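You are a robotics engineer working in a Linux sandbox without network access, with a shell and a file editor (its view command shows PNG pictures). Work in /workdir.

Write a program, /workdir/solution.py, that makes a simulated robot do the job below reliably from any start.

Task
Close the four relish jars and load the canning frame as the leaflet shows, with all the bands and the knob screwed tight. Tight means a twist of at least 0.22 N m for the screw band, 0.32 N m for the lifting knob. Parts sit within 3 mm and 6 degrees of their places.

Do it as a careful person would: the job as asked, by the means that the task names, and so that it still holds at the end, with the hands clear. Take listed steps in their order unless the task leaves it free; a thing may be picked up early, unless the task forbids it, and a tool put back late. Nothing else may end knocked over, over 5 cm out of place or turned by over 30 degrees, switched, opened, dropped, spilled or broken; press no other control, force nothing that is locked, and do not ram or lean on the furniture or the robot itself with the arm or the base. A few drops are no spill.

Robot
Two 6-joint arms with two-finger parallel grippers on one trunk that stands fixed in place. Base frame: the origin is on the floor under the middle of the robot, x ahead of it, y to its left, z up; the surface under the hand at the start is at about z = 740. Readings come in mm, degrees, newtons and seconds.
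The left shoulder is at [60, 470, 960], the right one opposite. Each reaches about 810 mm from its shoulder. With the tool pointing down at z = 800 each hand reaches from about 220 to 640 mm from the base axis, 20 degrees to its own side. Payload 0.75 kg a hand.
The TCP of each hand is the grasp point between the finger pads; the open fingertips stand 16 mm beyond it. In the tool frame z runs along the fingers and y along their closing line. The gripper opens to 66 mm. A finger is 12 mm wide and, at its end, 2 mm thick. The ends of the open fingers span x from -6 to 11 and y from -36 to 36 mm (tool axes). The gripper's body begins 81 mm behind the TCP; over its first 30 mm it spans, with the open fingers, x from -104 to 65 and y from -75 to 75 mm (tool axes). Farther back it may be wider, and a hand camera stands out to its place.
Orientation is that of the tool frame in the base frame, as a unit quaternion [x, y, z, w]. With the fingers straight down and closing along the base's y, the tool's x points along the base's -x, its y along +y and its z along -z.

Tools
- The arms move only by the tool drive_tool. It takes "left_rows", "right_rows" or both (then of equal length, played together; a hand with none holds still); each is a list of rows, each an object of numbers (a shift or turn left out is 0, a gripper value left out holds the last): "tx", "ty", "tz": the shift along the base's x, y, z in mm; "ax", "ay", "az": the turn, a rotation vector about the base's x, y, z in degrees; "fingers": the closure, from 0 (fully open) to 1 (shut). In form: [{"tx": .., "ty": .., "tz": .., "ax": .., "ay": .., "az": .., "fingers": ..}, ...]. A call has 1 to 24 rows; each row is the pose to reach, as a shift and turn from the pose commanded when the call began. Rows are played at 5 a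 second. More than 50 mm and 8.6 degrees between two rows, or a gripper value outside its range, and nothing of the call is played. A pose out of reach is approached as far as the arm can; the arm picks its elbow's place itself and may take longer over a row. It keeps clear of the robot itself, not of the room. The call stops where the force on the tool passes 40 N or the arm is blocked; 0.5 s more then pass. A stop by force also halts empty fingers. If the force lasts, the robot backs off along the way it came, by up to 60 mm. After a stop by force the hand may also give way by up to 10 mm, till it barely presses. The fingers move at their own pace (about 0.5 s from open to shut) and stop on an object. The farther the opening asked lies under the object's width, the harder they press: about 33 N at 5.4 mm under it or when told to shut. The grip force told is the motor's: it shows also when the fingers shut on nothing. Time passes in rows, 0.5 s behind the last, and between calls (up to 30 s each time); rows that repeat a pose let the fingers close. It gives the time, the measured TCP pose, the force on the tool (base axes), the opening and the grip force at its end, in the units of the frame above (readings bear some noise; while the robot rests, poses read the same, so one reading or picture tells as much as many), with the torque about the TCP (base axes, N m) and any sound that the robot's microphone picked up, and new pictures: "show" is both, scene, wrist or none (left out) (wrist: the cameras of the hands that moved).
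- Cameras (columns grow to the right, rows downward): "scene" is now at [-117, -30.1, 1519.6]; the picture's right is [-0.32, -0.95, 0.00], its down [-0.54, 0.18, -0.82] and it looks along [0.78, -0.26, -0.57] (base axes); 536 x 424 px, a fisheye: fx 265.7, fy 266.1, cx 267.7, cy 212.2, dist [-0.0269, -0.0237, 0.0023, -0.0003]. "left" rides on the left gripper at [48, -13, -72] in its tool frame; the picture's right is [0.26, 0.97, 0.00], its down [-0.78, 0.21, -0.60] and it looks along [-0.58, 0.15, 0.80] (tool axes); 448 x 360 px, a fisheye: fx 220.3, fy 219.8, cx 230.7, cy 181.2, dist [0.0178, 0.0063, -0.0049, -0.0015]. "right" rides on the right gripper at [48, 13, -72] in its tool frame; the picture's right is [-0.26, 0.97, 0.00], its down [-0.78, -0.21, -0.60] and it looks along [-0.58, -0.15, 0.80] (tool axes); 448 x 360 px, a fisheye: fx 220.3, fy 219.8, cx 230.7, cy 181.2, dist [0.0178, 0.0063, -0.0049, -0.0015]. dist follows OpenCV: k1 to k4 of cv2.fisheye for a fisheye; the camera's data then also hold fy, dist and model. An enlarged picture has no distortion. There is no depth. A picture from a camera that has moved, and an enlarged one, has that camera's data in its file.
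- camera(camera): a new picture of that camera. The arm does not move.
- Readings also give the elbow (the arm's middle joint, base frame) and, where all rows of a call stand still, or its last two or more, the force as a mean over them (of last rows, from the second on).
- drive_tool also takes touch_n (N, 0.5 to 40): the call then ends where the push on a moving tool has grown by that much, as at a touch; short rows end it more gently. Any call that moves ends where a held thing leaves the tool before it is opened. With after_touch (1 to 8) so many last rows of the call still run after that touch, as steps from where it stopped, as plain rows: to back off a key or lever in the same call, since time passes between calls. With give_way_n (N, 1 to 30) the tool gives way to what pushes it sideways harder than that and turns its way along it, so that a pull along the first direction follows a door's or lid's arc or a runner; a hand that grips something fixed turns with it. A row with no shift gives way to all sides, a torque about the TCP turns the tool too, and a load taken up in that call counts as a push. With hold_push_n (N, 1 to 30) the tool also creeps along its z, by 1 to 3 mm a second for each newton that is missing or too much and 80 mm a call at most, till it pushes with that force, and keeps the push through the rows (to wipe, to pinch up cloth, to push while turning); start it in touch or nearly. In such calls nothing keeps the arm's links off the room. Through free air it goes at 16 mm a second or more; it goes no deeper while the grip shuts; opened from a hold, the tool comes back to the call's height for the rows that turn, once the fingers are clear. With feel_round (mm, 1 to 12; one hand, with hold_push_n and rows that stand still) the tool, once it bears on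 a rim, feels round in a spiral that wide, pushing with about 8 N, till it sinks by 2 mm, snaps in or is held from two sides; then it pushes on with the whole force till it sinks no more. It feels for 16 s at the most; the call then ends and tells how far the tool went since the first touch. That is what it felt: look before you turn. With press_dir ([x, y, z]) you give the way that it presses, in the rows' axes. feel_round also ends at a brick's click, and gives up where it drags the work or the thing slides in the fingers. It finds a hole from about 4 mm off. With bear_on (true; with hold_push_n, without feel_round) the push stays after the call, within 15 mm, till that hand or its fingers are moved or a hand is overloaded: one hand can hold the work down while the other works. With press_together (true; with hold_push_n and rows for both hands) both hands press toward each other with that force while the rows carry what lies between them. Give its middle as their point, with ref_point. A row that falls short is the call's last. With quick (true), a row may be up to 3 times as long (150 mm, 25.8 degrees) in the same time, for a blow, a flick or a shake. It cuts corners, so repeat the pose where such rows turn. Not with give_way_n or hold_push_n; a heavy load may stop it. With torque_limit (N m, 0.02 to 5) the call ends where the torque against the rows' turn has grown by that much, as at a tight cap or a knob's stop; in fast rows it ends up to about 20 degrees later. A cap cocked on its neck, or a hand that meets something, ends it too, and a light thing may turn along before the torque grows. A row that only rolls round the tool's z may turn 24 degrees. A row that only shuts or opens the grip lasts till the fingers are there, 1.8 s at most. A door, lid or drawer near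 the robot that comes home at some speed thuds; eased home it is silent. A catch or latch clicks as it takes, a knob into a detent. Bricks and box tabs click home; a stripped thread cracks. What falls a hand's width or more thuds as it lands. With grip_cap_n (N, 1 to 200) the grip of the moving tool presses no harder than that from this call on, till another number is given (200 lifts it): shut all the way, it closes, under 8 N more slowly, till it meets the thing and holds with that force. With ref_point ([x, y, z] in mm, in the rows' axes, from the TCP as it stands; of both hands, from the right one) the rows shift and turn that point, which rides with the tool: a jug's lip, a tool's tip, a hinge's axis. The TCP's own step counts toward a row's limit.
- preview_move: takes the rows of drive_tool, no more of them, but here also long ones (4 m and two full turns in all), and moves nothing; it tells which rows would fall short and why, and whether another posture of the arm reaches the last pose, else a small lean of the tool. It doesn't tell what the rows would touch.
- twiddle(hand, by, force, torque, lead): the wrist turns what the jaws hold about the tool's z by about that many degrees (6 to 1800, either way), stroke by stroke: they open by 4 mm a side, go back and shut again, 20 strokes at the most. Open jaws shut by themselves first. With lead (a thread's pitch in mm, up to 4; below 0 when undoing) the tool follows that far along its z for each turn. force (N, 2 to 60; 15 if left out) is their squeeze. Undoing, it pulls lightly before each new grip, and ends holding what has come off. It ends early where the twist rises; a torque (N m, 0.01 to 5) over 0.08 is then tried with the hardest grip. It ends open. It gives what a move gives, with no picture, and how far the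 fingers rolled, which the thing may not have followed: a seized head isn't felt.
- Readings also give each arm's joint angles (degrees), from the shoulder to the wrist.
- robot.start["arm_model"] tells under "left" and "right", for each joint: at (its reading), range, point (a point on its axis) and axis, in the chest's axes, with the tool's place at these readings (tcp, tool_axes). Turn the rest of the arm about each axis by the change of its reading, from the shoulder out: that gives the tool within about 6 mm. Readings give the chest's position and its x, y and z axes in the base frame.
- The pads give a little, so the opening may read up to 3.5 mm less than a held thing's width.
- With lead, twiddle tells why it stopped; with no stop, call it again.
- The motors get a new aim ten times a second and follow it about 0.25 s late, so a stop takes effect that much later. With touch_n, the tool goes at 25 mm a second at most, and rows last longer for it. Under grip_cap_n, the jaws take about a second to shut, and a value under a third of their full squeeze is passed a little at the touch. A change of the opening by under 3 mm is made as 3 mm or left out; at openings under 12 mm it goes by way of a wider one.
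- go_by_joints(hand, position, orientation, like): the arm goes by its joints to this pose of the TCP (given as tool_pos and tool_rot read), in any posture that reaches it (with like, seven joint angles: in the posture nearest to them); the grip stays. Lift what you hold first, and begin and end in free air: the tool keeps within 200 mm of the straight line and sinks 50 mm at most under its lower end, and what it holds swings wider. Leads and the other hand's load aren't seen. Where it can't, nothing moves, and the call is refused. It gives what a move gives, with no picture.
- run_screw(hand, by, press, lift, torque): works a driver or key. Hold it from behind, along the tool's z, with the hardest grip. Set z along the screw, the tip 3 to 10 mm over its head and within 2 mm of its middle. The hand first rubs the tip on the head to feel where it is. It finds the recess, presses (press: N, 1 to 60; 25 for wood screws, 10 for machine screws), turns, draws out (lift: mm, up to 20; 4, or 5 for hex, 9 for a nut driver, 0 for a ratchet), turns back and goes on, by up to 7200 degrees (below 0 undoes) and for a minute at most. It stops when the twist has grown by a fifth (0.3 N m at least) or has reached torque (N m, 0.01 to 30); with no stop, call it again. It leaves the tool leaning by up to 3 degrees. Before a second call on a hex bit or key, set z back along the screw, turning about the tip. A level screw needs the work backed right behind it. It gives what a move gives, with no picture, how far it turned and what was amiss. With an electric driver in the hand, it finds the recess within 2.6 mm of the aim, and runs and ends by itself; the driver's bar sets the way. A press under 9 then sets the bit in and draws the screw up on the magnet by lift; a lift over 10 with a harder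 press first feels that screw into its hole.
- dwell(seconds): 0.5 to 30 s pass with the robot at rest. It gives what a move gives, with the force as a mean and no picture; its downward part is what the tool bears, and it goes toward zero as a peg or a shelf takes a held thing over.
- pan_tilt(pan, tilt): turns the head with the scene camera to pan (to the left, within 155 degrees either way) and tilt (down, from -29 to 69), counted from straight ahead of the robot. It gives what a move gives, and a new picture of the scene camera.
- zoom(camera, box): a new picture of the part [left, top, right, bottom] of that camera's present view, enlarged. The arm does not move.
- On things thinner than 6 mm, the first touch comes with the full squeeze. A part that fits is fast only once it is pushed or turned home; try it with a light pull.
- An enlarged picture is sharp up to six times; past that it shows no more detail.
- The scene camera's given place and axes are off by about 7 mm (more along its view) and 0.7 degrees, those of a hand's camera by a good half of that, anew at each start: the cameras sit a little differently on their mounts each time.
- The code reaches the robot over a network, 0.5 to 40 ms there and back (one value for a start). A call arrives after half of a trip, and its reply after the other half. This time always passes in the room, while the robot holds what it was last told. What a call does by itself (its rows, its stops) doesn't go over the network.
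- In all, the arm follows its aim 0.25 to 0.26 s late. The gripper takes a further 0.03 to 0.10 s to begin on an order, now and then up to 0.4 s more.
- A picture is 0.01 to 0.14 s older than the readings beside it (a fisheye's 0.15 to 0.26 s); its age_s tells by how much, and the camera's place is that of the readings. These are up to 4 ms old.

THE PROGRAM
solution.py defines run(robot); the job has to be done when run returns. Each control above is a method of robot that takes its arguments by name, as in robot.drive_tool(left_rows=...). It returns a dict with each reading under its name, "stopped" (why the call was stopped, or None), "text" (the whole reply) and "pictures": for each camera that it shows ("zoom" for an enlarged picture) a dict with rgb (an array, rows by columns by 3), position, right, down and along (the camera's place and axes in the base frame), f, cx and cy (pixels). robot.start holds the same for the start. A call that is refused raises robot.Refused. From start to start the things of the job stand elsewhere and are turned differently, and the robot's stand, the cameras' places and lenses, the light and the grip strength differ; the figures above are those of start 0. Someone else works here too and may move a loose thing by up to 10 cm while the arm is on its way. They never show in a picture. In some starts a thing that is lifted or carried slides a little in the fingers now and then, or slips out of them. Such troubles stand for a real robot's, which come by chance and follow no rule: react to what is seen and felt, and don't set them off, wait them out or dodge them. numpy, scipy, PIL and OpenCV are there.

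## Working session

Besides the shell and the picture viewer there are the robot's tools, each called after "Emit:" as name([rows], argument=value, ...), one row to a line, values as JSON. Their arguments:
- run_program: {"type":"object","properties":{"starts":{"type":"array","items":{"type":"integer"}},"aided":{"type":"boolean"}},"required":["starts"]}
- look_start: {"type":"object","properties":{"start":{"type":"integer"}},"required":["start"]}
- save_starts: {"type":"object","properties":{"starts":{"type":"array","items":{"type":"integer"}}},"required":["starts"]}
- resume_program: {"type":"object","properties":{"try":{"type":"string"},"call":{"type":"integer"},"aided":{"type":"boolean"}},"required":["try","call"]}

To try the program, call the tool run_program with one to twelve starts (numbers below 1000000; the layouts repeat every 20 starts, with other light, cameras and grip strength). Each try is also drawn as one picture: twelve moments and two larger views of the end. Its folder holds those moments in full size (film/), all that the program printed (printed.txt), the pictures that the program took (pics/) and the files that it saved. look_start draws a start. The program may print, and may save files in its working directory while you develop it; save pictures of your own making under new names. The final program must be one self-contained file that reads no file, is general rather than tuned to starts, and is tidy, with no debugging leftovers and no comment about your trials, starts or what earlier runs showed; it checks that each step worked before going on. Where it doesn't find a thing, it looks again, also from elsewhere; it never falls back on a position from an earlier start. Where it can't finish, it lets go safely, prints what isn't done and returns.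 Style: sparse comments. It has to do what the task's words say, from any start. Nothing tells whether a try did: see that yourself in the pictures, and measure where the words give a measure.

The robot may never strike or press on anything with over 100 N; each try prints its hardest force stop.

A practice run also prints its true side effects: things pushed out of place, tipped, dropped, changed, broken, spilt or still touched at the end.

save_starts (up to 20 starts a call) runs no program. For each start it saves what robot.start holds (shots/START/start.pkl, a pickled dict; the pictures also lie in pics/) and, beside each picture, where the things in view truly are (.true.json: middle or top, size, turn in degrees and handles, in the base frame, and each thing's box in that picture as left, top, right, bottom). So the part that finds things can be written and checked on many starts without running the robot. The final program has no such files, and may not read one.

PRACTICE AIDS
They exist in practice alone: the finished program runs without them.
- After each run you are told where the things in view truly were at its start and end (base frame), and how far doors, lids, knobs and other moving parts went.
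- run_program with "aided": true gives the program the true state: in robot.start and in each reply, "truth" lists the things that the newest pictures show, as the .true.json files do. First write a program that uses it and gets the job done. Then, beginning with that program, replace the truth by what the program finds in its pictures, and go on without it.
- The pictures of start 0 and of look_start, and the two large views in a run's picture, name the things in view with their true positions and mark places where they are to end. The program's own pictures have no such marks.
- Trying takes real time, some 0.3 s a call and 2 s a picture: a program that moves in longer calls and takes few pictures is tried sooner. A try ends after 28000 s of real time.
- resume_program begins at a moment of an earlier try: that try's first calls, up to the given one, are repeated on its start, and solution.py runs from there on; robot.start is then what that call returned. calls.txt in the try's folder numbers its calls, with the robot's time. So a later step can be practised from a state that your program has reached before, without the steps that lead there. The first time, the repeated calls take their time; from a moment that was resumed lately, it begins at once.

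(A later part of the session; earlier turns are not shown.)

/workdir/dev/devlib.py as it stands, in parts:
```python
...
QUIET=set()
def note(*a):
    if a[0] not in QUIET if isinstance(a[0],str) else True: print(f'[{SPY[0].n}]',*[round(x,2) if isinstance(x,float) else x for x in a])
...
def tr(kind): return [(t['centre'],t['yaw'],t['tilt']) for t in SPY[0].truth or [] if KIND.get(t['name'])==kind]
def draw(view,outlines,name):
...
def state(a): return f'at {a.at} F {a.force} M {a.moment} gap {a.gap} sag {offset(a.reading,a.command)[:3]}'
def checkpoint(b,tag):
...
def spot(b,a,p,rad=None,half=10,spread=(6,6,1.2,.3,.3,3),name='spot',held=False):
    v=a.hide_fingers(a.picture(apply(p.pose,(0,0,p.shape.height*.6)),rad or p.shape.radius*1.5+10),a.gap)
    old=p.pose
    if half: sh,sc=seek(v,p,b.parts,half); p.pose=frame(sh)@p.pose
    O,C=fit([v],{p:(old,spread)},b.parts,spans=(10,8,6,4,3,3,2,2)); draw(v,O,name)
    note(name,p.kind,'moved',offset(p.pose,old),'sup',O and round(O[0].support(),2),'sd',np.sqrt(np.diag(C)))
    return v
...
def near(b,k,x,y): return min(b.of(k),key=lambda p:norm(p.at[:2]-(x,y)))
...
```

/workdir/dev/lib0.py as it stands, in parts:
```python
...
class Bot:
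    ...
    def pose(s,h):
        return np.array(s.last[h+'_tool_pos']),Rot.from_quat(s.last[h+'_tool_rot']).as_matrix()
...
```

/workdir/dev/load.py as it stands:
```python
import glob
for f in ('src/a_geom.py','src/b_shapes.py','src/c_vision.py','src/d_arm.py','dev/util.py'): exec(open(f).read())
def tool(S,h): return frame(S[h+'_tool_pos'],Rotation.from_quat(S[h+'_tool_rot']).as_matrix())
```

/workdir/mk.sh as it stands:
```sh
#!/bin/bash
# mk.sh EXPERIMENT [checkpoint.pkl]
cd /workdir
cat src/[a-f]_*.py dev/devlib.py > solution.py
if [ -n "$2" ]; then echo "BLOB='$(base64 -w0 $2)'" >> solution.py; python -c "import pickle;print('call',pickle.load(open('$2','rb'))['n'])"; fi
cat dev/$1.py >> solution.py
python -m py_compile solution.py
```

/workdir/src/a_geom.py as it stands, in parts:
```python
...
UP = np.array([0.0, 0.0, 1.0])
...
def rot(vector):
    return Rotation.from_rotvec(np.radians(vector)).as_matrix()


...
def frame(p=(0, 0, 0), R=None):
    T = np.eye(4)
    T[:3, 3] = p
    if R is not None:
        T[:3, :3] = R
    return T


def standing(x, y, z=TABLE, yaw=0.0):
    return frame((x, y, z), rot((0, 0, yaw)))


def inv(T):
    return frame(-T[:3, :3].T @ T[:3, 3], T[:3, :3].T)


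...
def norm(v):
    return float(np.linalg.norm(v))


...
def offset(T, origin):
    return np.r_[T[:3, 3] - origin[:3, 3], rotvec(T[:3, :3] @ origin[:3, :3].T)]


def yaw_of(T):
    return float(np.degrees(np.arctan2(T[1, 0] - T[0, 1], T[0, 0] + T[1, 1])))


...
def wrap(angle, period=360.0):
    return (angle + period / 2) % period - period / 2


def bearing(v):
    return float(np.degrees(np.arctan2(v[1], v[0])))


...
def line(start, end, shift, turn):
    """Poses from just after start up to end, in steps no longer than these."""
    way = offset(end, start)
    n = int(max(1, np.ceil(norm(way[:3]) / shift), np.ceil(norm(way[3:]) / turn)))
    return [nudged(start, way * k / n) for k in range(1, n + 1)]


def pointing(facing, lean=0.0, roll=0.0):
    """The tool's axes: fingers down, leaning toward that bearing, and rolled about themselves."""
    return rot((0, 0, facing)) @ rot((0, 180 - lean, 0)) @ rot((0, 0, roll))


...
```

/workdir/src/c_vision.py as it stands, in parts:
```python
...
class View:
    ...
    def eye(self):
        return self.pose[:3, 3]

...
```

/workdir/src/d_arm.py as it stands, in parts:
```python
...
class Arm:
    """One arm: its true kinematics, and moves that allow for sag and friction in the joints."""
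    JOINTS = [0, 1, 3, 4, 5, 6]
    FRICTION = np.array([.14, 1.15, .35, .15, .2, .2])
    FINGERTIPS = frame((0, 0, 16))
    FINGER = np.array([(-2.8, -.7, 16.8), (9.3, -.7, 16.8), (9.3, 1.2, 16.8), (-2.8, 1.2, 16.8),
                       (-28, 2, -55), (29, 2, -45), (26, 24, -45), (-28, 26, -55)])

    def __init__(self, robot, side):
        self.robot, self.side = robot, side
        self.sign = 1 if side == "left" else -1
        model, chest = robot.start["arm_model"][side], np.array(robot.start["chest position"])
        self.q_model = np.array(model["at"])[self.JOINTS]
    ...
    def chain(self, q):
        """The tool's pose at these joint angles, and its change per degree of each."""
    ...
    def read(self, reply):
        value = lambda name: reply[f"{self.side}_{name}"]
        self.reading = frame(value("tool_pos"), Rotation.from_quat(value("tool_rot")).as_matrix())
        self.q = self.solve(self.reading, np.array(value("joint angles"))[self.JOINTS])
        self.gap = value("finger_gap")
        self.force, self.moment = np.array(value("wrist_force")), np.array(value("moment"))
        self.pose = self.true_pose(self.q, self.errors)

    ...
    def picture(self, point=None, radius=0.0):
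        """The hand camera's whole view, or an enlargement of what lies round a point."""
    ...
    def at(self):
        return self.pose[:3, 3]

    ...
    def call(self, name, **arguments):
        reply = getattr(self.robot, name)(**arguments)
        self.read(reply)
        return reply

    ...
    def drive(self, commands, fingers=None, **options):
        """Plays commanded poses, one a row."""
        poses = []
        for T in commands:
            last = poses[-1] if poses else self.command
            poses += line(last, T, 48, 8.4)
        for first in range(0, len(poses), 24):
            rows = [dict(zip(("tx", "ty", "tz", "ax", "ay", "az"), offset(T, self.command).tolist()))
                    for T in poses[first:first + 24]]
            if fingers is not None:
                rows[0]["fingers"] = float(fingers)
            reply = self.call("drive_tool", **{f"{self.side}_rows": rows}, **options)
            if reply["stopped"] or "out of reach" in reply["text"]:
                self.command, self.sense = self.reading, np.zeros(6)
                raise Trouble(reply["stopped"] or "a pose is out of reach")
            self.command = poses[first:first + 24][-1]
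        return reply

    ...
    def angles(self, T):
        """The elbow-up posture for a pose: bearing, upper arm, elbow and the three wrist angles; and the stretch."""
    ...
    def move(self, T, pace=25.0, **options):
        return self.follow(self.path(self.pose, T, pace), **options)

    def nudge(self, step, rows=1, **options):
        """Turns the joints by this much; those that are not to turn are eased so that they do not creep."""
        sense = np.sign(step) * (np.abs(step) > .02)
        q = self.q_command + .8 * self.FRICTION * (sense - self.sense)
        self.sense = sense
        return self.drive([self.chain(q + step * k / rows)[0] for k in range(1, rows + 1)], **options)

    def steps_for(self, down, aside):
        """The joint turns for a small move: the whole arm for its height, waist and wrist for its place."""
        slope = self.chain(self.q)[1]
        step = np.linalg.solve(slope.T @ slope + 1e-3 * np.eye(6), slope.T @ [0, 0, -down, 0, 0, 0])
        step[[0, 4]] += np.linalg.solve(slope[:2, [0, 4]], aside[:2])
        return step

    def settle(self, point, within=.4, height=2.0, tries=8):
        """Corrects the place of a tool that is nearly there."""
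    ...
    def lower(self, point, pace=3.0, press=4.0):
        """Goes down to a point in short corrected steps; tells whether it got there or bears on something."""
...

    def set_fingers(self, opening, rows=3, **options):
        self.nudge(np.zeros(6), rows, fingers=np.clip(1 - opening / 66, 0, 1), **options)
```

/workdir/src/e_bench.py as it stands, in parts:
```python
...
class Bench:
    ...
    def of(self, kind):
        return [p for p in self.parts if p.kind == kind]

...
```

Emit:
resume_program(try="033_start2", call=527, aided=true)

```text
start 2: the program ran to its end; ended at 619 s after 53 calls; force stops 0; side effects: jar band is still touched; picture: runs/034_start2/film.png
truly, at the start (base frame, mm): canning frame base middle [556.0, -20.0, 799.0], turned -95.0 degrees; jar spacer plate middle [578.0, 177.0, 765.0], turned -83.0 degrees; corn relish jar middle [726.0, 340.0, 778.0], turned 140.0 degrees; sealing ring middle [430.0, 224.0, 742.0], turned -100.0 degrees; jar lid middle [406.0, -493.0, 746.0], turned -99.0 degrees; corn relish jar middle [494.0, 443.0, 778.0], turned 149.0 degrees; sealing ring middle [425.0, 87.0, 750.0], turned -90.0 degrees; jar lid middle [526.0, -505.0, 746.0], turned 17.0 degrees; corn relish jar middle [603.0, 322.0, 778.0], turned -8.0 degrees; sealing ring middle [425.0, 9.0, 750.0], turned -90.0 degrees; jar lid middle [439.0, -377.0, 746.0], turned 67.0 degrees; corn relish jar middle [417.0, 334.0, 778.0], turned -170.0 degrees; sealing ring middle [423.0, -65.0, 750.0], turned -84.0 degrees; jar lid middle [490.0, -254.0, 746.0], turned 4.0 degrees; hold-down cross middle [630.0, -230.0, 749.0], turned -90.0 degrees; screw band middle [403.0, -171.0, 749.0], turned -19.0 degrees
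truly, at the end (base frame, mm): canning frame base middle [552.0, 169.0, 799.0], turned -95.0 degrees; jar spacer plate middle [553.0, 169.0, 771.0], turned -95.0 degrees; corn relish jar middle [590.0, 125.0, 784.0], turned 98.0 degrees; sealing ring middle [430.0, 224.0, 742.0], turned -100.0 degrees; jar lid middle [406.0, -493.0, 746.0], turned -99.0 degrees; corn relish jar middle [510.0, 130.0, 784.0], turned -173.0 degrees; sealing ring middle [517.0, 212.0, 820.0], turned -124.0 degrees; jar lid middle [526.0, -505.0, 746.0], turned 17.0 degrees; corn relish jar middle [598.0, 208.0, 784.0], turned -15.0 degrees; sealing ring middle [493.0, 152.0, 795.0], turned -20.0 degrees; jar lid middle [439.0, -377.0, 746.0], turned 67.0 degrees; corn relish jar middle [517.0, 212.0, 784.0], turned 177.0 degrees; sealing ring middle [423.0, -65.0, 750.0], turned -84.0 degrees; jar lid middle [517.0, 213.0, 822.0], turned 40.0 degrees; hold-down cross middle [630.0, -230.0, 749.0], turned -90.0 degrees; screw band middle [517.0, 212.0, 825.0], turned -15.0 degrees
[541] gap 52.4 33.1
[543] held band moved [ 0.82  1.03  0.75  0.02 -0.37  0.02] sup [0.85] sd [0.06 0.07 0.1  0.28 0.18 3.  ]
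[543] [ 2.88  1.16 20.33] 0.57
[547] held band moved [-0.4  -0.01  0.19 -0.12 -0.35  0.06] sup [0.73] sd [0.06 0.07 0.2  0.29 0.23 2.98]
[547] held jar moved [-0.98  0.08  0.21  0.14  0.44  0.07] sup [0.82] sd [0.15 0.16 0.73 0.19 0.18 1.94]
[547] held lid moved [-0.19  0.36  0.07 -0.03 -0.02 -0.  ] sup [0.94] sd [0.09 0.09 0.39 0.3  0.3  2.  ]
[549] held band moved [-0.39  0.12 -0.22  0.27  0.34  0.1 ] sup [0.88] sd [0.07 0.08 0.12 0.28 0.23 2.99]
[549] held jar moved [-0.45 -0.6   0.55 -0.07  0.24  0.03] sup [0.76] sd [0.18 0.2  0.83 0.22 0.2  2.  ]
[549] held lid moved [0. 0. 0. 0. 0. 0.] sup [] sd [3.  3.  1.2 0.3 0.3 2. ]
[549] 0.3
[549] checkpoint band
[558] 2.5 False [ 2.97  0.46 74.34] [-1.5  1.   6. ]
[562] -2.5 False [-1.55 -0.39 81.57] [ 0.1 -0.6  6. ]
[568] 0 False [ 1.44  0.68 70.55] [ 0.7 -0.2 15.3]
[569] checkpoint on
[570] [([517.0, 213.0, 784.0], 161.0, 0)] [([517.0, 213.0, 826.0], 45.0, 0)]
[571] -20 [ 1.55 -0.84 70.64 19.13] [-1.2  0.9  9.2] [ 0.04 -0.04 -0.06]
[572] [([517.0, 212.0, 784.0], 178.0, 0)] [([517.0, 212.0, 826.0], 64.0, 0)]
[573] 20 [ 0.95 -1.75 70.35  0.37] [ 0.6 -1.3 13.2] [0.03 0.3  0.04]
[574] [([517.0, 212.0, 784.0], 178.0, 0)] [([517.0, 212.0, 825.0], 45.0, 0)]
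[575] 20 [  0.05  -2.36  69.95 -19.35] [-3.   0.8 12.5] [-0.21  0.21  0.03]
[576] [([517.0, 212.0, 784.0], 178.0, 0)] [([517.0, 212.0, 825.0], 25.0, 0)]
[577] 20 [ -0.95  -2.46  69.45 -39.59] [-1.7  0.1 14.8] [0.03 0.26 0.09]
[578] [([517.0, 212.0, 784.0], 178.0, 0)] [([517.0, 212.0, 825.0], 5.0, 0)]
[579] 20 [ -1.75  -2.48  69.46 -59.52] [-8.8  4.3 10.3] [0.01 0.12 0.08]
[580] [([517.0, 212.0, 784.0], 177.0, 0)] [([517.0, 212.0, 825.0], -15.0, 0)]
[580] checkpoint end
```

```bash
cd /workdir
cat > dev/e18.py <<'E'
def go(robot,b,a):
    j=near(b,'jar',514,218)
    mine=lambda k:[t for t in tr(k) if norm(t[0][:2]-j.at[:2])<15]
    a.set_fingers(62); a.drive([a.command@frame(R=rot((0,0,-60)))]); note(state(a))
    for k in range(3):
        rep=a.call('twiddle',hand='left',by=270,force=25,torque=.3,lead=3); note(rep['text'][:700] if k==0 else rep['text'][:330]); note(a.at,yaw_of(a.pose@frame(R=rot((0,180,0)))))
        draw(a.picture(j.at+75*UP,45),[],'turn'); note(mine('jar'),mine('band'),tr('base'))
E
./mk.sh e18 runs/034_start2/ck_end.pkl
```

```text
call 580
```

Emit:
resume_program(try="034_start2", call=580, aided=true)

```text
start 2: the program ran to its end; ended at 717 s after 8 calls; force stops 0; side effects: none; picture: runs/035_start2/film.png
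truly, at the start (base frame, mm): canning frame base middle [556.0, -20.0, 799.0], turned -95.0 degrees; jar spacer plate middle [578.0, 177.0, 765.0], turned -83.0 degrees; corn relish jar middle [726.0, 340.0, 778.0], turned 140.0 degrees; sealing ring middle [430.0, 224.0, 742.0], turned -100.0 degrees; jar lid middle [406.0, -493.0, 746.0], turned -99.0 degrees; corn relish jar middle [494.0, 443.0, 778.0], turned 149.0 degrees; sealing ring middle [425.0, 87.0, 750.0], turned -90.0 degrees; jar lid middle [526.0, -505.0, 746.0], turned 17.0 degrees; corn relish jar middle [603.0, 322.0, 778.0], turned -8.0 degrees; sealing ring middle [425.0, 9.0, 750.0], turned -90.0 degrees; jar lid middle [439.0, -377.0, 746.0], turned 67.0 degrees; corn relish jar middle [417.0, 334.0, 778.0], turned -170.0 degrees; sealing ring middle [423.0, -65.0, 750.0], turned -84.0 degrees; jar lid middle [490.0, -254.0, 746.0], turned 4.0 degrees; hold-down cross middle [630.0, -230.0, 749.0], turned -90.0 degrees; screw band middle [403.0, -171.0, 749.0], turned -19.0 degrees
truly, at the end (base frame, mm): canning frame base middle [570.0, 185.0, 799.0], turned -94.0 degrees; jar spacer plate middle [570.0, 184.0, 771.0], turned -93.0 degrees; corn relish jar middle [610.0, 141.0, 784.0], turned 99.0 degrees; sealing ring middle [430.0, 224.0, 742.0], turned -100.0 degrees; jar lid middle [406.0, -493.0, 746.0], turned -99.0 degrees; corn relish jar middle [528.0, 144.0, 784.0], turned -172.0 degrees; sealing ring middle [530.0, 227.0, 820.0], turned 55.0 degrees; jar lid middle [526.0, -505.0, 746.0], turned 17.0 degrees; corn relish jar middle [615.0, 224.0, 784.0], turned -15.0 degrees; sealing ring middle [510.0, 165.0, 795.0], turned -21.0 degrees; jar lid middle [439.0, -377.0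, 746.0], turned 67.0 degrees; corn relish jar middle [531.0, 227.0, 784.0], turned -4.0 degrees; sealing ring middle [423.0, -65.0, 750.0], turned -84.0 degrees; jar lid middle [531.0, 227.0, 822.0], turned -140.0 degrees; hold-down cross middle [630.0, -230.0, 749.0], turned -90.0 degrees; screw band middle [531.0, 227.0, 822.0], turned -62.0 degrees
[582] at [517.86 212.17 831.66] F [-1.2 -0.2 -0.3] M [ 0.01 -0.01 -0.02] gap 62.2 sag [ -3.83   1.35 -12.48]
[583] clock: 652.7
left_tool_pos: [522.1, 217.4, 825.1]
left_tool_rot: [0.997, -0.069, 0.008, -0.026]
left_wrist_force: [1.0, 0.0, -0.7]
left_moment: [-0.07, -0.06, 0.0]
left_finger_gap: 65.8
left_finger_force: 0.5
left_joint angles: [29.8, 43.5, 0.0, 68.4, -3.2, 68.5, -156.9]
left_elbow: [277.1, 346.2, 1137.0]
right_tool_pos: [425.3, -381.1, 1026.2]
right_tool_rot: [-0.168, 0.985, -0.036, 0.035]
right_wrist_force: [0.2, -1.0, -0.3]
right_moment: [0.01, 0.02, 0.0]
right_finger_gap: 65.0
right_finger_force: 0.1
right_joint angles: [16.1, 1.2, 0.0, 95.3, -4.6, 80.2, -2.6]
right_elbow: [123.1, -452.0, 1259.1]
chest position: [0.1, 0.2, 960.1]
chest axes: [[1.0, 0.0, 0.0], [0.0, 1.0, 0.0], [0.0, 0.0, 
[583] [521.88 218.14 827.5 ] 171.66
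[584] [] [] [([566.0, 183.0, 799.0], -94.0, 0)]
[585] clock: 695.3
left_tool_pos: [526.0, 217.2, 831.9]
left_tool_rot: [0.751, 0.66, 0.023, -0.008]
left_wrist_force: [2.2, -0.6, 1.1]
left_mean force: [2.91, -0.7, 2.4]
left_moment: [0.03, 0.09, -0.01]
left_finger_gap: 65.8
left_finger_force: 0.1
left_joint angles: [29.6, 43.4, 0.0, 67.2, -3.1, 69.4, -66.7]
left_elbow: [277.0, 347.0,
[585] [525.76 217.96 834.35] -97.83
[586] [] [] [([568.0, 183.0, 799.0], -94.0, 0)]
[587] clock: 716.6
left_tool_pos: [529.0, 219.2, 847.2]
left_tool_rot: [-0.192, 0.981, 0.015, 0.014]
left_wrist_force: [-2.7, 1.5, -0.3]
left_moment: [-0.05, -0.09, -0.01]
left_finger_gap: 65.8
left_finger_force: 0.1
left_joint angles: [29.0, 42.5, 0.0, 65.7, -2.4, 71.7, 51.8]
left_elbow: [276.1, 349.9, 1140.9]
right_tool_pos: [425.3,
[587] [528.69 219.95 849.74] 21.63
[588] [] [] [([570.0, 185.0, 799.0], -94.0, 0)]
[588] checkpoint end
```

```bash
cd /workdir
python - <<'E'
s=open('src/d_arm.py').read()
s=s.replace("""            poses += line(last, T, 48, 8.4)
""","""            rolls_only = norm((inv(last) @ T - np.eye(4))[:3, 2:]) < 1e-4
            poses += line(last, T, 48, 23.5 if rolls_only else 8.4)
""")
open('src/d_arm.py','w').write(s)
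E
cat > dev/e18.py <<'E'
def go(robot,b,a):
    j=near(b,'jar',514,218); band=a.held; base=b.of('base')[0]
    mine=lambda k:[t[1] for t in tr(k) if norm(t[0][:2]-j.at[:2])<25]
    band.pose=standing(*(a.pose@a.grip)[:3,3]); a.set_fingers(64); a.held=None
    f=bearing(j.at-a.shoulder)
    G=lambda z,roll: frame(band.at+(z+21)*UP,pointing(f,0,roll))
    for k in range(2):
        a.move(G(22,-160),5); spot(b,a,band,half=0,spread=(2,2,2,1,1,1)); a.settle(G(22,0)[:3,3],.5,4); a.lower(G(0,0)[:3,3]); note(offset(a.pose,G(0,-160)))
        a.set_fingers(0,4); note(state(a)); z0=a.at[2]
        if k: 
            for n in range(8):
                if a.force[2]>24: break
                a.nudge(a.steps_for(3,np.zeros(3))); note('press',a.at-G(0,0)[:3,3],a.force,a.moment)
        else: a.nudge(a.steps_for(3,np.zeros(3)))
        for t in ([80]*4,[15]*14)[k]:
            a.drive([a.command@frame(R=rot((0,0,t)))]); draw(a.picture(j.at+75*UP,45),[],'turn'); note(a.at-G(0,0)[:3,3],round(a.angles(a.pose)[0][5],1),round(a.angles(a.command)[0][5],1),a.force,a.moment,mine('jar'),mine('band'))
            if abs(a.moment[2])>.5: break
        if k==0: a.set_fingers(64); band.pose[2,3]+=a.at[2]-z0; checkpoint(b,'run')
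    note(tr('base'))
E
./mk.sh e18 runs/034_start2/ck_end.pkl
```

```text
call 580
```

Emit:
resume_program(try="034_start2", call=580, aided=true)

```text
start 2: the program ran to its end; ended at 679 s after 75 calls; force stops 0; side effects: jar band is still touched; jar is still touched; picture: runs/036_start2/film.png
truly, at the start (base frame, mm): canning frame base middle [556.0, -20.0, 799.0], turned -95.0 degrees; jar spacer plate middle [578.0, 177.0, 765.0], turned -83.0 degrees; corn relish jar middle [726.0, 340.0, 778.0], turned 140.0 degrees; sealing ring middle [430.0, 224.0, 742.0], turned -100.0 degrees; jar lid middle [406.0, -493.0, 746.0], turned -99.0 degrees; corn relish jar middle [494.0, 443.0, 778.0], turned 149.0 degrees; sealing ring middle [425.0, 87.0, 750.0], turned -90.0 degrees; jar lid middle [526.0, -505.0, 746.0], turned 17.0 degrees; corn relish jar middle [603.0, 322.0, 778.0], turned -8.0 degrees; sealing ring middle [425.0, 9.0, 750.0], turned -90.0 degrees; jar lid middle [439.0, -377.0, 746.0], turned 67.0 degrees; corn relish jar middle [417.0, 334.0, 778.0], turned -170.0 degrees; sealing ring middle [423.0, -65.0, 750.0], turned -84.0 degrees; jar lid middle [490.0, -254.0, 746.0], turned 4.0 degrees; hold-down cross middle [630.0, -230.0, 749.0], turned -90.0 degrees; screw band middle [403.0, -171.0, 749.0], turned -19.0 degrees
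truly, at the end (base frame, mm): canning frame base middle [553.0, 169.0, 799.0], turned -95.0 degrees; jar spacer plate middle [553.0, 168.0, 771.0], turned -95.0 degrees; corn relish jar middle [591.0, 124.0, 784.0], turned 98.0 degrees; sealing ring middle [430.0, 224.0, 742.0], turned -100.0 degrees; jar lid middle [406.0, -493.0, 746.0], turned -99.0 degrees; corn relish jar middle [510.0, 130.0, 784.0], turned -173.0 degrees; jar lid middle [526.0, -505.0, 746.0], turned 17.0 degrees; corn relish jar middle [598.0, 207.0, 784.0], turned -16.0 degrees; sealing ring middle [493.0, 151.0, 795.0], turned -22.0 degrees; jar lid middle [439.0, -377.0, 746.0], turned 67.0 degrees; corn relish jar middle [517.0, 211.0, 784.0], turned -111.0 degrees; sealing ring middle [423.0, -65.0, 750.0], turned -84.0 degrees; jar lid middle [517.0, 211.0, 822.0], turned 112.0 degrees; hold-down cross middle [630.0, -230.0, 749.0], turned -90.0 degrees; screw band middle [517.0, 211.0, 822.0], turned -179.0 degrees; screw band middle [583.0, -341.0, 749.0], turned -93.0 degrees
] -81.1 -81.9 [-2.5  2.   3.1] [-0.01  0.02  0.04] [131.0] [-94.0]
[600] [ 0.88 -0.5  -0.59] -1.1 -1.9 [-0.2 -0.9  4.8] [0.07 0.14 0.03] [63.0] [-174.0]
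[602] [ 0.38 -0.7  -0.79] 79.1 78.1 [-1.1  0.5  5.5] [0.08 0.14 0.03] [-6.0] [106.0]
[604] [ 0.07 -0.41 -0.9 ] 158.8 158.1 [-3.   1.7  3.8] [-0.02 -0.03  0.02] [-64.0] [26.0]
[605] checkpoint run
[608] spot band moved [ 0.46 -0.38 -2.18  0.3   0.29  0.01] sup 0.77 sd [0.08 0.1  0.14 0.38 0.3  1.  ]
[618] [ 0.32 -0.11  0.25  0.02 -0.11  0.09]
[619] at [516.56 213.56 835.87] F [ 4.3 -1.2  4.1] M [0.07 0.17 0.02] gap 51.8 sag [ -3.1    2.39 -13.71]
[620] press [ 0.44 -0.3  -0.24] [ 1.7 -0.3 13.1] [ 0.06  0.22 -0.06]
[621] press [ 0.66 -0.39 -0.23] [-1.3  1.2 15. ] [ 0.03  0.28 -0.01]
[622] press [ 0.76 -0.69 -0.13] [-4.4  2.7 17.3] [-0.08  0.19 -0.02]
[623] press [ 0.75 -0.58 -0.14] [-3.7  3.  17.3] [0.02 0.26 0.04]
[624] press [ 1.06 -0.78 -0.24] [-7.4  3.1 19.3] [ 0.01  0.31 -0.04]
[625] press [ 1.67 -1.27 -1.14] [-6.   3.1 20.4] [ 0.02  0.25 -0.06]
[626] press [ 2.2  -1.65 -2.44] [-6.5  2.2 20.7] [ 0.02  0.24 -0.06]
[627] press [ 2.31 -1.84 -3.84] [-6.6  3.5 19.6] [ 0.02  0.25 -0.05]
[629] [ 2.32 -2.84 -5.94] -146.5 -147.1 [-8.9  4.4 17.4] [-0.13  0.09  0.08] [-64.0] [15.0]
[631] [ 2.04 -3.14 -7.54] -131.2 -132.1 [-4.8  1.2 20. ] [0.04 0.27 0.04] [-64.0] [0.0]
[633] [ 1.45 -3.34 -8.44] -116.4 -117.1 [-8.   3.5 18.2] [-0.04  0.13  0.05] [-64.0] [-15.0]
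[635] [ 0.64 -3.65 -8.55] -101.7 -102.1 [-7.3  3.7 19.6] [0.01 0.21 0.1 ] [-64.0] [-30.0]
[637] [ 0.14 -3.45 -9.06] -86.6 -87.1 [-8.1  3.9 19.3] [-0.01  0.1   0.1 ] [-64.0] [-45.0]
[639] [-0.26 -2.56 -9.66] -71.4 -72.1 [-9.6  4.9 19.7] [0.1  0.16 0.05] [-64.0] [-60.0]
[641] [ -0.66  -2.27 -10.27] -56.3 -57.1 [-10.6   7.2  17.5] [0.04 0.02 0.06] [-64.0] [-75.0]
[643] [ -0.57  -1.57 -10.88] -41.3 -42.1 [-9.   5.7 18.3] [0.1  0.14 0.09] [-63.0] [-90.0]
[645] [ -0.25  -0.86 -11.38] -26.4 -27.1 [-8.4  5.3 16.4] [0.17 0.21 0.07] [-65.0] [-105.0]
[647] [ -0.07  -0.36 -11.8 ] -12.2 -12.1 [-9.7  5.9 15.4] [-0.05  0.09  0.23] [-66.0] [-119.0]
[649] [  0.35   0.24 -12.08] 3.4 2.9 [-9.5  7.4 16.9] [-0.12  0.14  0.17] [-78.0] [-134.0]
[651] [  0.84  -0.05 -11.99] 17.8 17.9 [-7.8  4.2 15.9] [-0.12  0.31  0.21] [-89.0] [-149.0]
[653] [  1.06   0.06 -12.28] 33.0 32.9 [-7.1  5.3 15.1] [-0.19  0.33  0.18] [-96.0] [-164.0]
[655] [  1.37  -0.14 -12.27] 47.8 47.9 [-6.2  4.1 14.4] [-0.21  0.37  0.24] [-111.0] [-179.0]
[655] [([553.0, 169.0, 799.0], -95.0, 0)]
[655] checkpoint end
```

```bash
cd /workdir
python - <<'E'
s=open('src/d_arm.py').read()
s=s.replace("""    def set_fingers(self""","""    def bear(self, newtons, tries=8):
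        \"\"\"Presses straight down with this force, by loading each joint with its share of it.\"\"\"
        for _ in range(tries):
            lack = self.force - newtons * UP
            if abs(lack[2]) < 2 and norm(lack[:2]) < 5:
                break
            lack *= .8 * min(1, 12 / norm(lack))
            step = self.chain(self.q)[1][:3].T @ (lack * (.4, .4, 1)) / self.STIFFNESS
            self.drive([self.chain(self.q_command + step)[0]])
            note("bear", self.at, self.force)

    def set_fingers(self""").replace("    FINGERTIPS = ","    STIFFNESS = np.array([40, 55, 55, 6, 12, 6])\n    FINGERTIPS = ")
open('src/d_arm.py','w').write(s)
E
cat > dev/e19.py <<'E'
def go(robot,b,a):
    QUIET.update(['spot'])
    j=near(b,'jar',514,218); band=b.of('band')[0]; base=b.of('base')[0]
    mine=lambda k:[t[1] for t in tr(k) if norm(t[0][:2]-j.at[:2])<25]
    def rel(): return wrap(mine('band')[0]-mine('jar')[0]) if mine('band') and mine('jar') else None
    f=bearing(j.at-a.shoulder)
    G=lambda z,roll: frame(band.at+(z+16)*UP,pointing(f,0,roll))
    def turn(t,n=1):
        a.drive([a.command@frame(R=rot((0,0,t*(k+1)/n))) for k in range(n)]); draw(a.picture(j.at+75*UP,45),[],'turn'); note(a.at-G(19,0)[:3,3],round(a.angles(a.pose)[0][5]),a.force,a.moment[2],mine('jar'),rel())
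    a.move(G(30,-160),5); spot(b,a,band,half=0,spread=(2,2,2,1,1,1)); a.settle(G(30,0)[:3,3],.5,4); a.lower(G(9,0)[:3,3])
    a.set_fingers(0,4); a.bear(9)
    for k in range(3): turn(80)
    a.bear(0); a.set_fingers(64); a.move(G(34,-30),5); a.set_fingers(43); spot(b,a,band,half=0,spread=(2,2,2,1,1,1)); a.settle(G(30,0)[:3,3],.5,4); a.lower(G(12,0)[:3,3],2,2); checkpoint(b,'top')
    for N in (20,33):
        a.bear(N)
        for k in range(5): turn(10,2)
    a.bear(2); a.move(G(50,70),5); note(tr('base'))
E
./mk.sh e19 runs/036_start2/ck_run.pkl
```

```text
call 605
```

Emit:
resume_program(try="036_start2", call=605, aided=true)

```text
start 2: the program ran to its end; ended at 705 s after 73 calls; force stops 0; side effects: none; picture: runs/037_start2/film.png
truly, at the start (base frame, mm): canning frame base middle [556.0, -20.0, 799.0], turned -95.0 degrees; jar spacer plate middle [578.0, 177.0, 765.0], turned -83.0 degrees; corn relish jar middle [726.0, 340.0, 778.0], turned 140.0 degrees; sealing ring middle [430.0, 224.0, 742.0], turned -100.0 degrees; jar lid middle [406.0, -493.0, 746.0], turned -99.0 degrees; corn relish jar middle [494.0, 443.0, 778.0], turned 149.0 degrees; sealing ring middle [425.0, 87.0, 750.0], turned -90.0 degrees; jar lid middle [526.0, -505.0, 746.0], turned 17.0 degrees; corn relish jar middle [603.0, 322.0, 778.0], turned -8.0 degrees; sealing ring middle [425.0, 9.0, 750.0], turned -90.0 degrees; jar lid middle [439.0, -377.0, 746.0], turned 67.0 degrees; corn relish jar middle [417.0, 334.0, 778.0], turned -170.0 degrees; sealing ring middle [423.0, -65.0, 750.0], turned -84.0 degrees; jar lid middle [490.0, -254.0, 746.0], turned 4.0 degrees; hold-down cross middle [630.0, -230.0, 749.0], turned -90.0 degrees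; screw band middle [403.0, -171.0, 749.0], turned -19.0 degrees
truly, at the end (base frame, mm): canning frame base middle [552.0, 169.0, 799.0], turned -95.0 degrees; jar spacer plate middle [551.0, 169.0, 771.0], turned -94.0 degrees; corn relish jar middle [590.0, 125.0, 784.0], turned 98.0 degrees; sealing ring middle [430.0, 224.0, 742.0], turned -100.0 degrees; jar lid middle [406.0, -493.0, 746.0], turned -99.0 degrees; corn relish jar middle [509.0, 130.0, 784.0], turned -173.0 degrees; jar lid middle [526.0, -505.0, 746.0], turned 17.0 degrees; corn relish jar middle [597.0, 208.0, 784.0], turned -16.0 degrees; sealing ring middle [491.0, 151.0, 795.0], turned -22.0 degrees; jar lid middle [439.0, -377.0, 746.0], turned 67.0 degrees; corn relish jar middle [513.0, 213.0, 784.0], turned -103.0 degrees; sealing ring middle [423.0, -65.0, 750.0], turned -84.0 degrees; jar lid middle [513.0, 213.0, 822.0], turned 119.0 degrees; hold-down cross middle [630.0, -230.0, 749.0], turned -90.0 degrees; screw band middle [513.0, 213.0, 821.0], turned 47.0 degrees; screw band middle [583.0, -341.0, 749.0], turned -93.0 degrees
[623] bear [516.34 214.06 839.37] [-2.7  1.2  3.5]
[624] bear [516.04 214.36 839.27] [1.2 0.3 9.6]
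[626] [ -1.25   0.92 -11.51] -81 [ 2.4 -1.3  9.3] 0.07 [-68.0] 15.0
[628] [ -1.63  -0.08 -12.59] -1 [ 1.8 -1.8  9.5] 0.04 [-69.0] -64.0
[630] [ -2.63  -0.4  -13.6 ] 79 [0.  0.5 8.8] 0.06 [-69.0] -144.0
[631] bear [513.36 213.42 836.49] [-4.3  3.   0.1]
[632] bear [513.24 214.31 836.57] [-0.2 -0.6  2.4]
[633] bear [513.14 214.71 836.66] [-1.   1.1  0.4]
[648] checkpoint top
[649] bear [512.65 216.48 848.5 ] [ 2.3  0.8 20.7]
[651] [ 0.19  0.2  -3.18] -21 [-0.5  0.9 18.6] 0.07 [-69.0] -154.0
[653] [ 0.39  0.4  -3.28] -11 [ 2.1  1.1 17.6] 0.05 [-69.0] -164.0
[655] [ 0.59  0.51 -3.38] -1 [ 0.3  1.4 16.4] 0.05 [-69.0] -174.0
[657] [ 0.6   0.81 -3.48] 9 [ 3.9  0.1 17.4] 0.1 [-69.0] 177.0
[659] [ 0.9   0.82 -3.59] 19 [ 4.1 -1.9 19.7] 0.09 [-70.0] 168.0
[660] bear [513.88 217.5  847.9 ] [ 3.8 -2.5 34.2]
[662] [ 1.6   0.43 -3.69] 29 [ 2.4 -0.4 29.5] 0.04 [-70.0] 157.0
[664] [ 1.62  0.42 -3.77] 39 [ 0.1  1.  27.6] 0.2 [-72.0] 150.0
[666] [ 1.52  0.22 -3.77] 49 [ 0.2  1.9 29.2] 0.23 [-82.0] 150.0
[668] [ 1.42  0.02 -3.86] 58 [ 2.9 -0.3 26.4] 0.28 [-91.0] 149.0
[670] [ 1.53 -0.48 -3.86] 69 [ 3.9 -1.4 26.1] 0.19 [-101.0] 149.0
[671] bear [514.97 215.81 847.82] [-6.5  4.2 17. ]
[672] bear [515.27 215.71 847.81] [-2.   1.3  8.6]
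[673] bear [515.27 215.71 847.91] [ 2.4 -1.9  4.6]
[674] bear [515.26 215.51 848.01] [ 2.2 -0.7 -0.3]
[675] bear [516.18 215.43 848.  ] [ 4.1 -3.   5.8]
[676] bear [516.38 215.13 848.11] [ 0.7  0.  -0.5]
[677] bear [518.18 214.26 849.42] [-3.3  2.1  0.3]
[678] [([552.0, 169.0, 799.0], -95.0, 0)]
[678] checkpoint end
```

```bash
cd /workdir; head -22 runs/037*/printed.txt
```

```text
[623] bear [516.34 214.06 839.37] [-2.7  1.2  3.5]
[624] bear [516.04 214.36 839.27] [1.2 0.3 9.6]
[626] [ -1.25   0.92 -11.51] -81 [ 2.4 -1.3  9.3] 0.07 [-68.0] 15.0
[628] [ -1.63  -0.08 -12.59] -1 [ 1.8 -1.8  9.5] 0.04 [-69.0] -64.0
[630] [ -2.63  -0.4  -13.6 ] 79 [0.  0.5 8.8] 0.06 [-69.0] -144.0
[631] bear [513.36 213.42 836.49] [-4.3  3.   0.1]
[632] bear [513.24 214.31 836.57] [-0.2 -0.6  2.4]
[633] bear [513.14 214.71 836.66] [-1.   1.1  0.4]
[648] checkpoint top
[649] bear [512.65 216.48 848.5 ] [ 2.3  0.8 20.7]
[651] [ 0.19  0.2  -3.18] -21 [-0.5  0.9 18.6] 0.07 [-69.0] -154.0
[653] [ 0.39  0.4  -3.28] -11 [ 2.1  1.1 17.6] 0.05 [-69.0] -164.0
[655] [ 0.59  0.51 -3.38] -1 [ 0.3  1.4 16.4] 0.05 [-69.0] -174.0
[657] [ 0.6   0.81 -3.48] 9 [ 3.9  0.1 17.4] 0.1 [-69.0] 177.0
[659] [ 0.9   0.82 -3.59] 19 [ 4.1 -1.9 19.7] 0.09 [-70.0] 168.0
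[660] bear [513.88 217.5  847.9 ] [ 3.8 -2.5 34.2]
[662] [ 1.6   0.43 -3.69] 29 [ 2.4 -0.4 29.5] 0.04 [-70.0] 157.0
[664] [ 1.62  0.42 -3.77] 39 [ 0.1  1.  27.6] 0.2 [-72.0] 150.0
[666] [ 1.52  0.22 -3.77] 49 [ 0.2  1.9 29.2] 0.23 [-82.0] 150.0
[668] [ 1.42  0.02 -3.86] 58 [ 2.9 -0.3 26.4] 0.28 [-91.0] 149.0
[670] [ 1.53 -0.48 -3.86] 69 [ 3.9 -1.4 26.1] 0.19 [-101.0] 149.0
[671] bear [514.97 215.81 847.82] [-6.5  4.2 17. ]
```

```bash
cd /workdir
sed -i '/note("bear"/d' src/d_arm.py
cat > dev/e20.py <<'E'
def go(robot,b,a):
    j=near(b,'jar',514,218); band=b.of('band')[0]; base=b.of('base')[0]
    mine=lambda k:[t[1] for t in tr(k) if norm(t[0][:2]-j.at[:2])<25]
    def rel(): return wrap(mine('band')[0]-mine('jar')[0]) if mine('band') and mine('jar') else None
    def turn(t,tag,n=4,**k):
        F=[];M=[]
        for i in range(n):
            a.drive([a.command@frame(R=rot((0,0,t)))],**k); F.append(a.force); M.append(a.moment[2])
        a.picture(j.at+75*UP,45); note(tag,a.at-band.at,round(a.angles(a.pose)[0][5]),np.mean(F,0),np.array(F)[:,2],np.array(M),mine('jar'),rel())
    def push(F,n=5):
        for _ in range(n):
            lack=a.force-F; lack*=.5*min(1,16/norm(lack)); a.drive([a.chain(a.q_command+a.chain(a.q)[1][:3].T@(lack*(.5,.5,1))/a.STIFFNESS)[0]]*2)
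    a.bear(20); turn(16,'seat')
    push(np.array([0,0,34])); turn(5,'34'); push(np.array([0,0,36]),3); turn(5,'36')
    push(np.array([8,0,35])); turn(5,'x+'); push(np.array([0,8,35])); turn(5,'y+')
    push(np.array([0,0,20])); turn(5,'hold',hold_push_n=30); turn(5,'hold',hold_push_n=30); note(robot.last['text'][-500:])
    note(tr('base'))
E
./mk.sh e20 runs/037_start2/ck_top.pkl
```

```text
call 648
```

Emit:
resume_program(try="037_start2", call=648, aided=true)

```text
start 2: the program crashed; ended at 702 s after 21 calls; force stops 1, the hardest at 40 N; side effects: jar band is still touched; picture: runs/038_start2/film.png
truly, at the start (base frame, mm): canning frame base middle [556.0, -20.0, 799.0], turned -95.0 degrees; jar spacer plate middle [578.0, 177.0, 765.0], turned -83.0 degrees; corn relish jar middle [726.0, 340.0, 778.0], turned 140.0 degrees; sealing ring middle [430.0, 224.0, 742.0], turned -100.0 degrees; jar lid middle [406.0, -493.0, 746.0], turned -99.0 degrees; corn relish jar middle [494.0, 443.0, 778.0], turned 149.0 degrees; sealing ring middle [425.0, 87.0, 750.0], turned -90.0 degrees; jar lid middle [526.0, -505.0, 746.0], turned 17.0 degrees; corn relish jar middle [603.0, 322.0, 778.0], turned -8.0 degrees; sealing ring middle [425.0, 9.0, 750.0], turned -90.0 degrees; jar lid middle [439.0, -377.0, 746.0], turned 67.0 degrees; corn relish jar middle [417.0, 334.0, 778.0], turned -170.0 degrees; sealing ring middle [423.0, -65.0, 750.0], turned -84.0 degrees; jar lid middle [490.0, -254.0, 746.0], turned 4.0 degrees; hold-down cross middle [630.0, -230.0, 749.0], turned -90.0 degrees; screw band middle [403.0, -171.0, 749.0], turned -19.0 degrees
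truly, at the end (base frame, mm): canning frame base middle [552.0, 169.0, 799.0], turned -95.0 degrees; jar spacer plate middle [552.0, 169.0, 771.0], turned -94.0 degrees; corn relish jar middle [590.0, 125.0, 784.0], turned 98.0 degrees; sealing ring middle [430.0, 224.0, 742.0], turned -100.0 degrees; jar lid middle [406.0, -493.0, 746.0], turned -99.0 degrees; corn relish jar middle [509.0, 130.0, 784.0], turned -173.0 degrees; jar lid middle [526.0, -505.0, 746.0], turned 17.0 degrees; corn relish jar middle [597.0, 208.0, 784.0], turned -16.0 degrees; sealing ring middle [492.0, 151.0, 795.0], turned -22.0 degrees; jar lid middle [439.0, -377.0, 746.0], turned 67.0 degrees; corn relish jar middle [513.0, 212.0, 784.0], turned -93.0 degrees; sealing ring middle [423.0, -65.0, 750.0], turned -84.0 degrees; jar lid middle [512.0, 212.0, 822.0], turned 128.0 degrees; hold-down cross middle [630.0, -230.0, 749.0], turned -90.0 degrees; screw band middle [513.0, 212.0, 821.0], turned 56.0 degrees; screw band middle [583.0, -341.0, 749.0], turned -93.0 degrees
[654] seat [ 1.1   0.42 31.32] 33 [ 2.85 -0.22 17.62] [20.3 20.2 14.9 15.1] [0.08 0.02 0.05 0.1 ] [-70.0] 154.0
[664] 34 [ 1.42 -0.47 31.13] 53 [-3.02  1.55 27.5 ] [28.9 26.4 26.5 28.2] [0.25 0.21 0.19 0.19] [-86.0] 150.0
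[669] checkpoint end
Traceback (most recent call last):
  File "solution.py", line 1035, in run
    try: go(robot,b,b.left)
         ~~^^^^^^^^^^^^^^^^
  File "solution.py", line 1051, in go
    push(np.array([0,0,34])); turn(5,'34'); push(np.array([0,0,36]),3); turn(5,'36')
                                                                        ~~~~^^^^^^^^
  File "solution.py", line 1045, in turn
    a.drive([a.command@frame(R=rot((0,0,t)))],**k); F.append(a.force); M.append(a.moment[2])
    ~~~~~~~^^^^^^^^^^^^^^^^^^^^^^^^^^^^^^^^^^^^^^^
  File "solution.py", line 641, in drive
    raise Trouble(reply["stopped"] or "a pose is out of reach")
<run_path>.Trouble: stopped in row 1 (left hand): the force on the tool passed its limit at 40 N (the readings are from after the stop); the commanded pose is now the measured one
```

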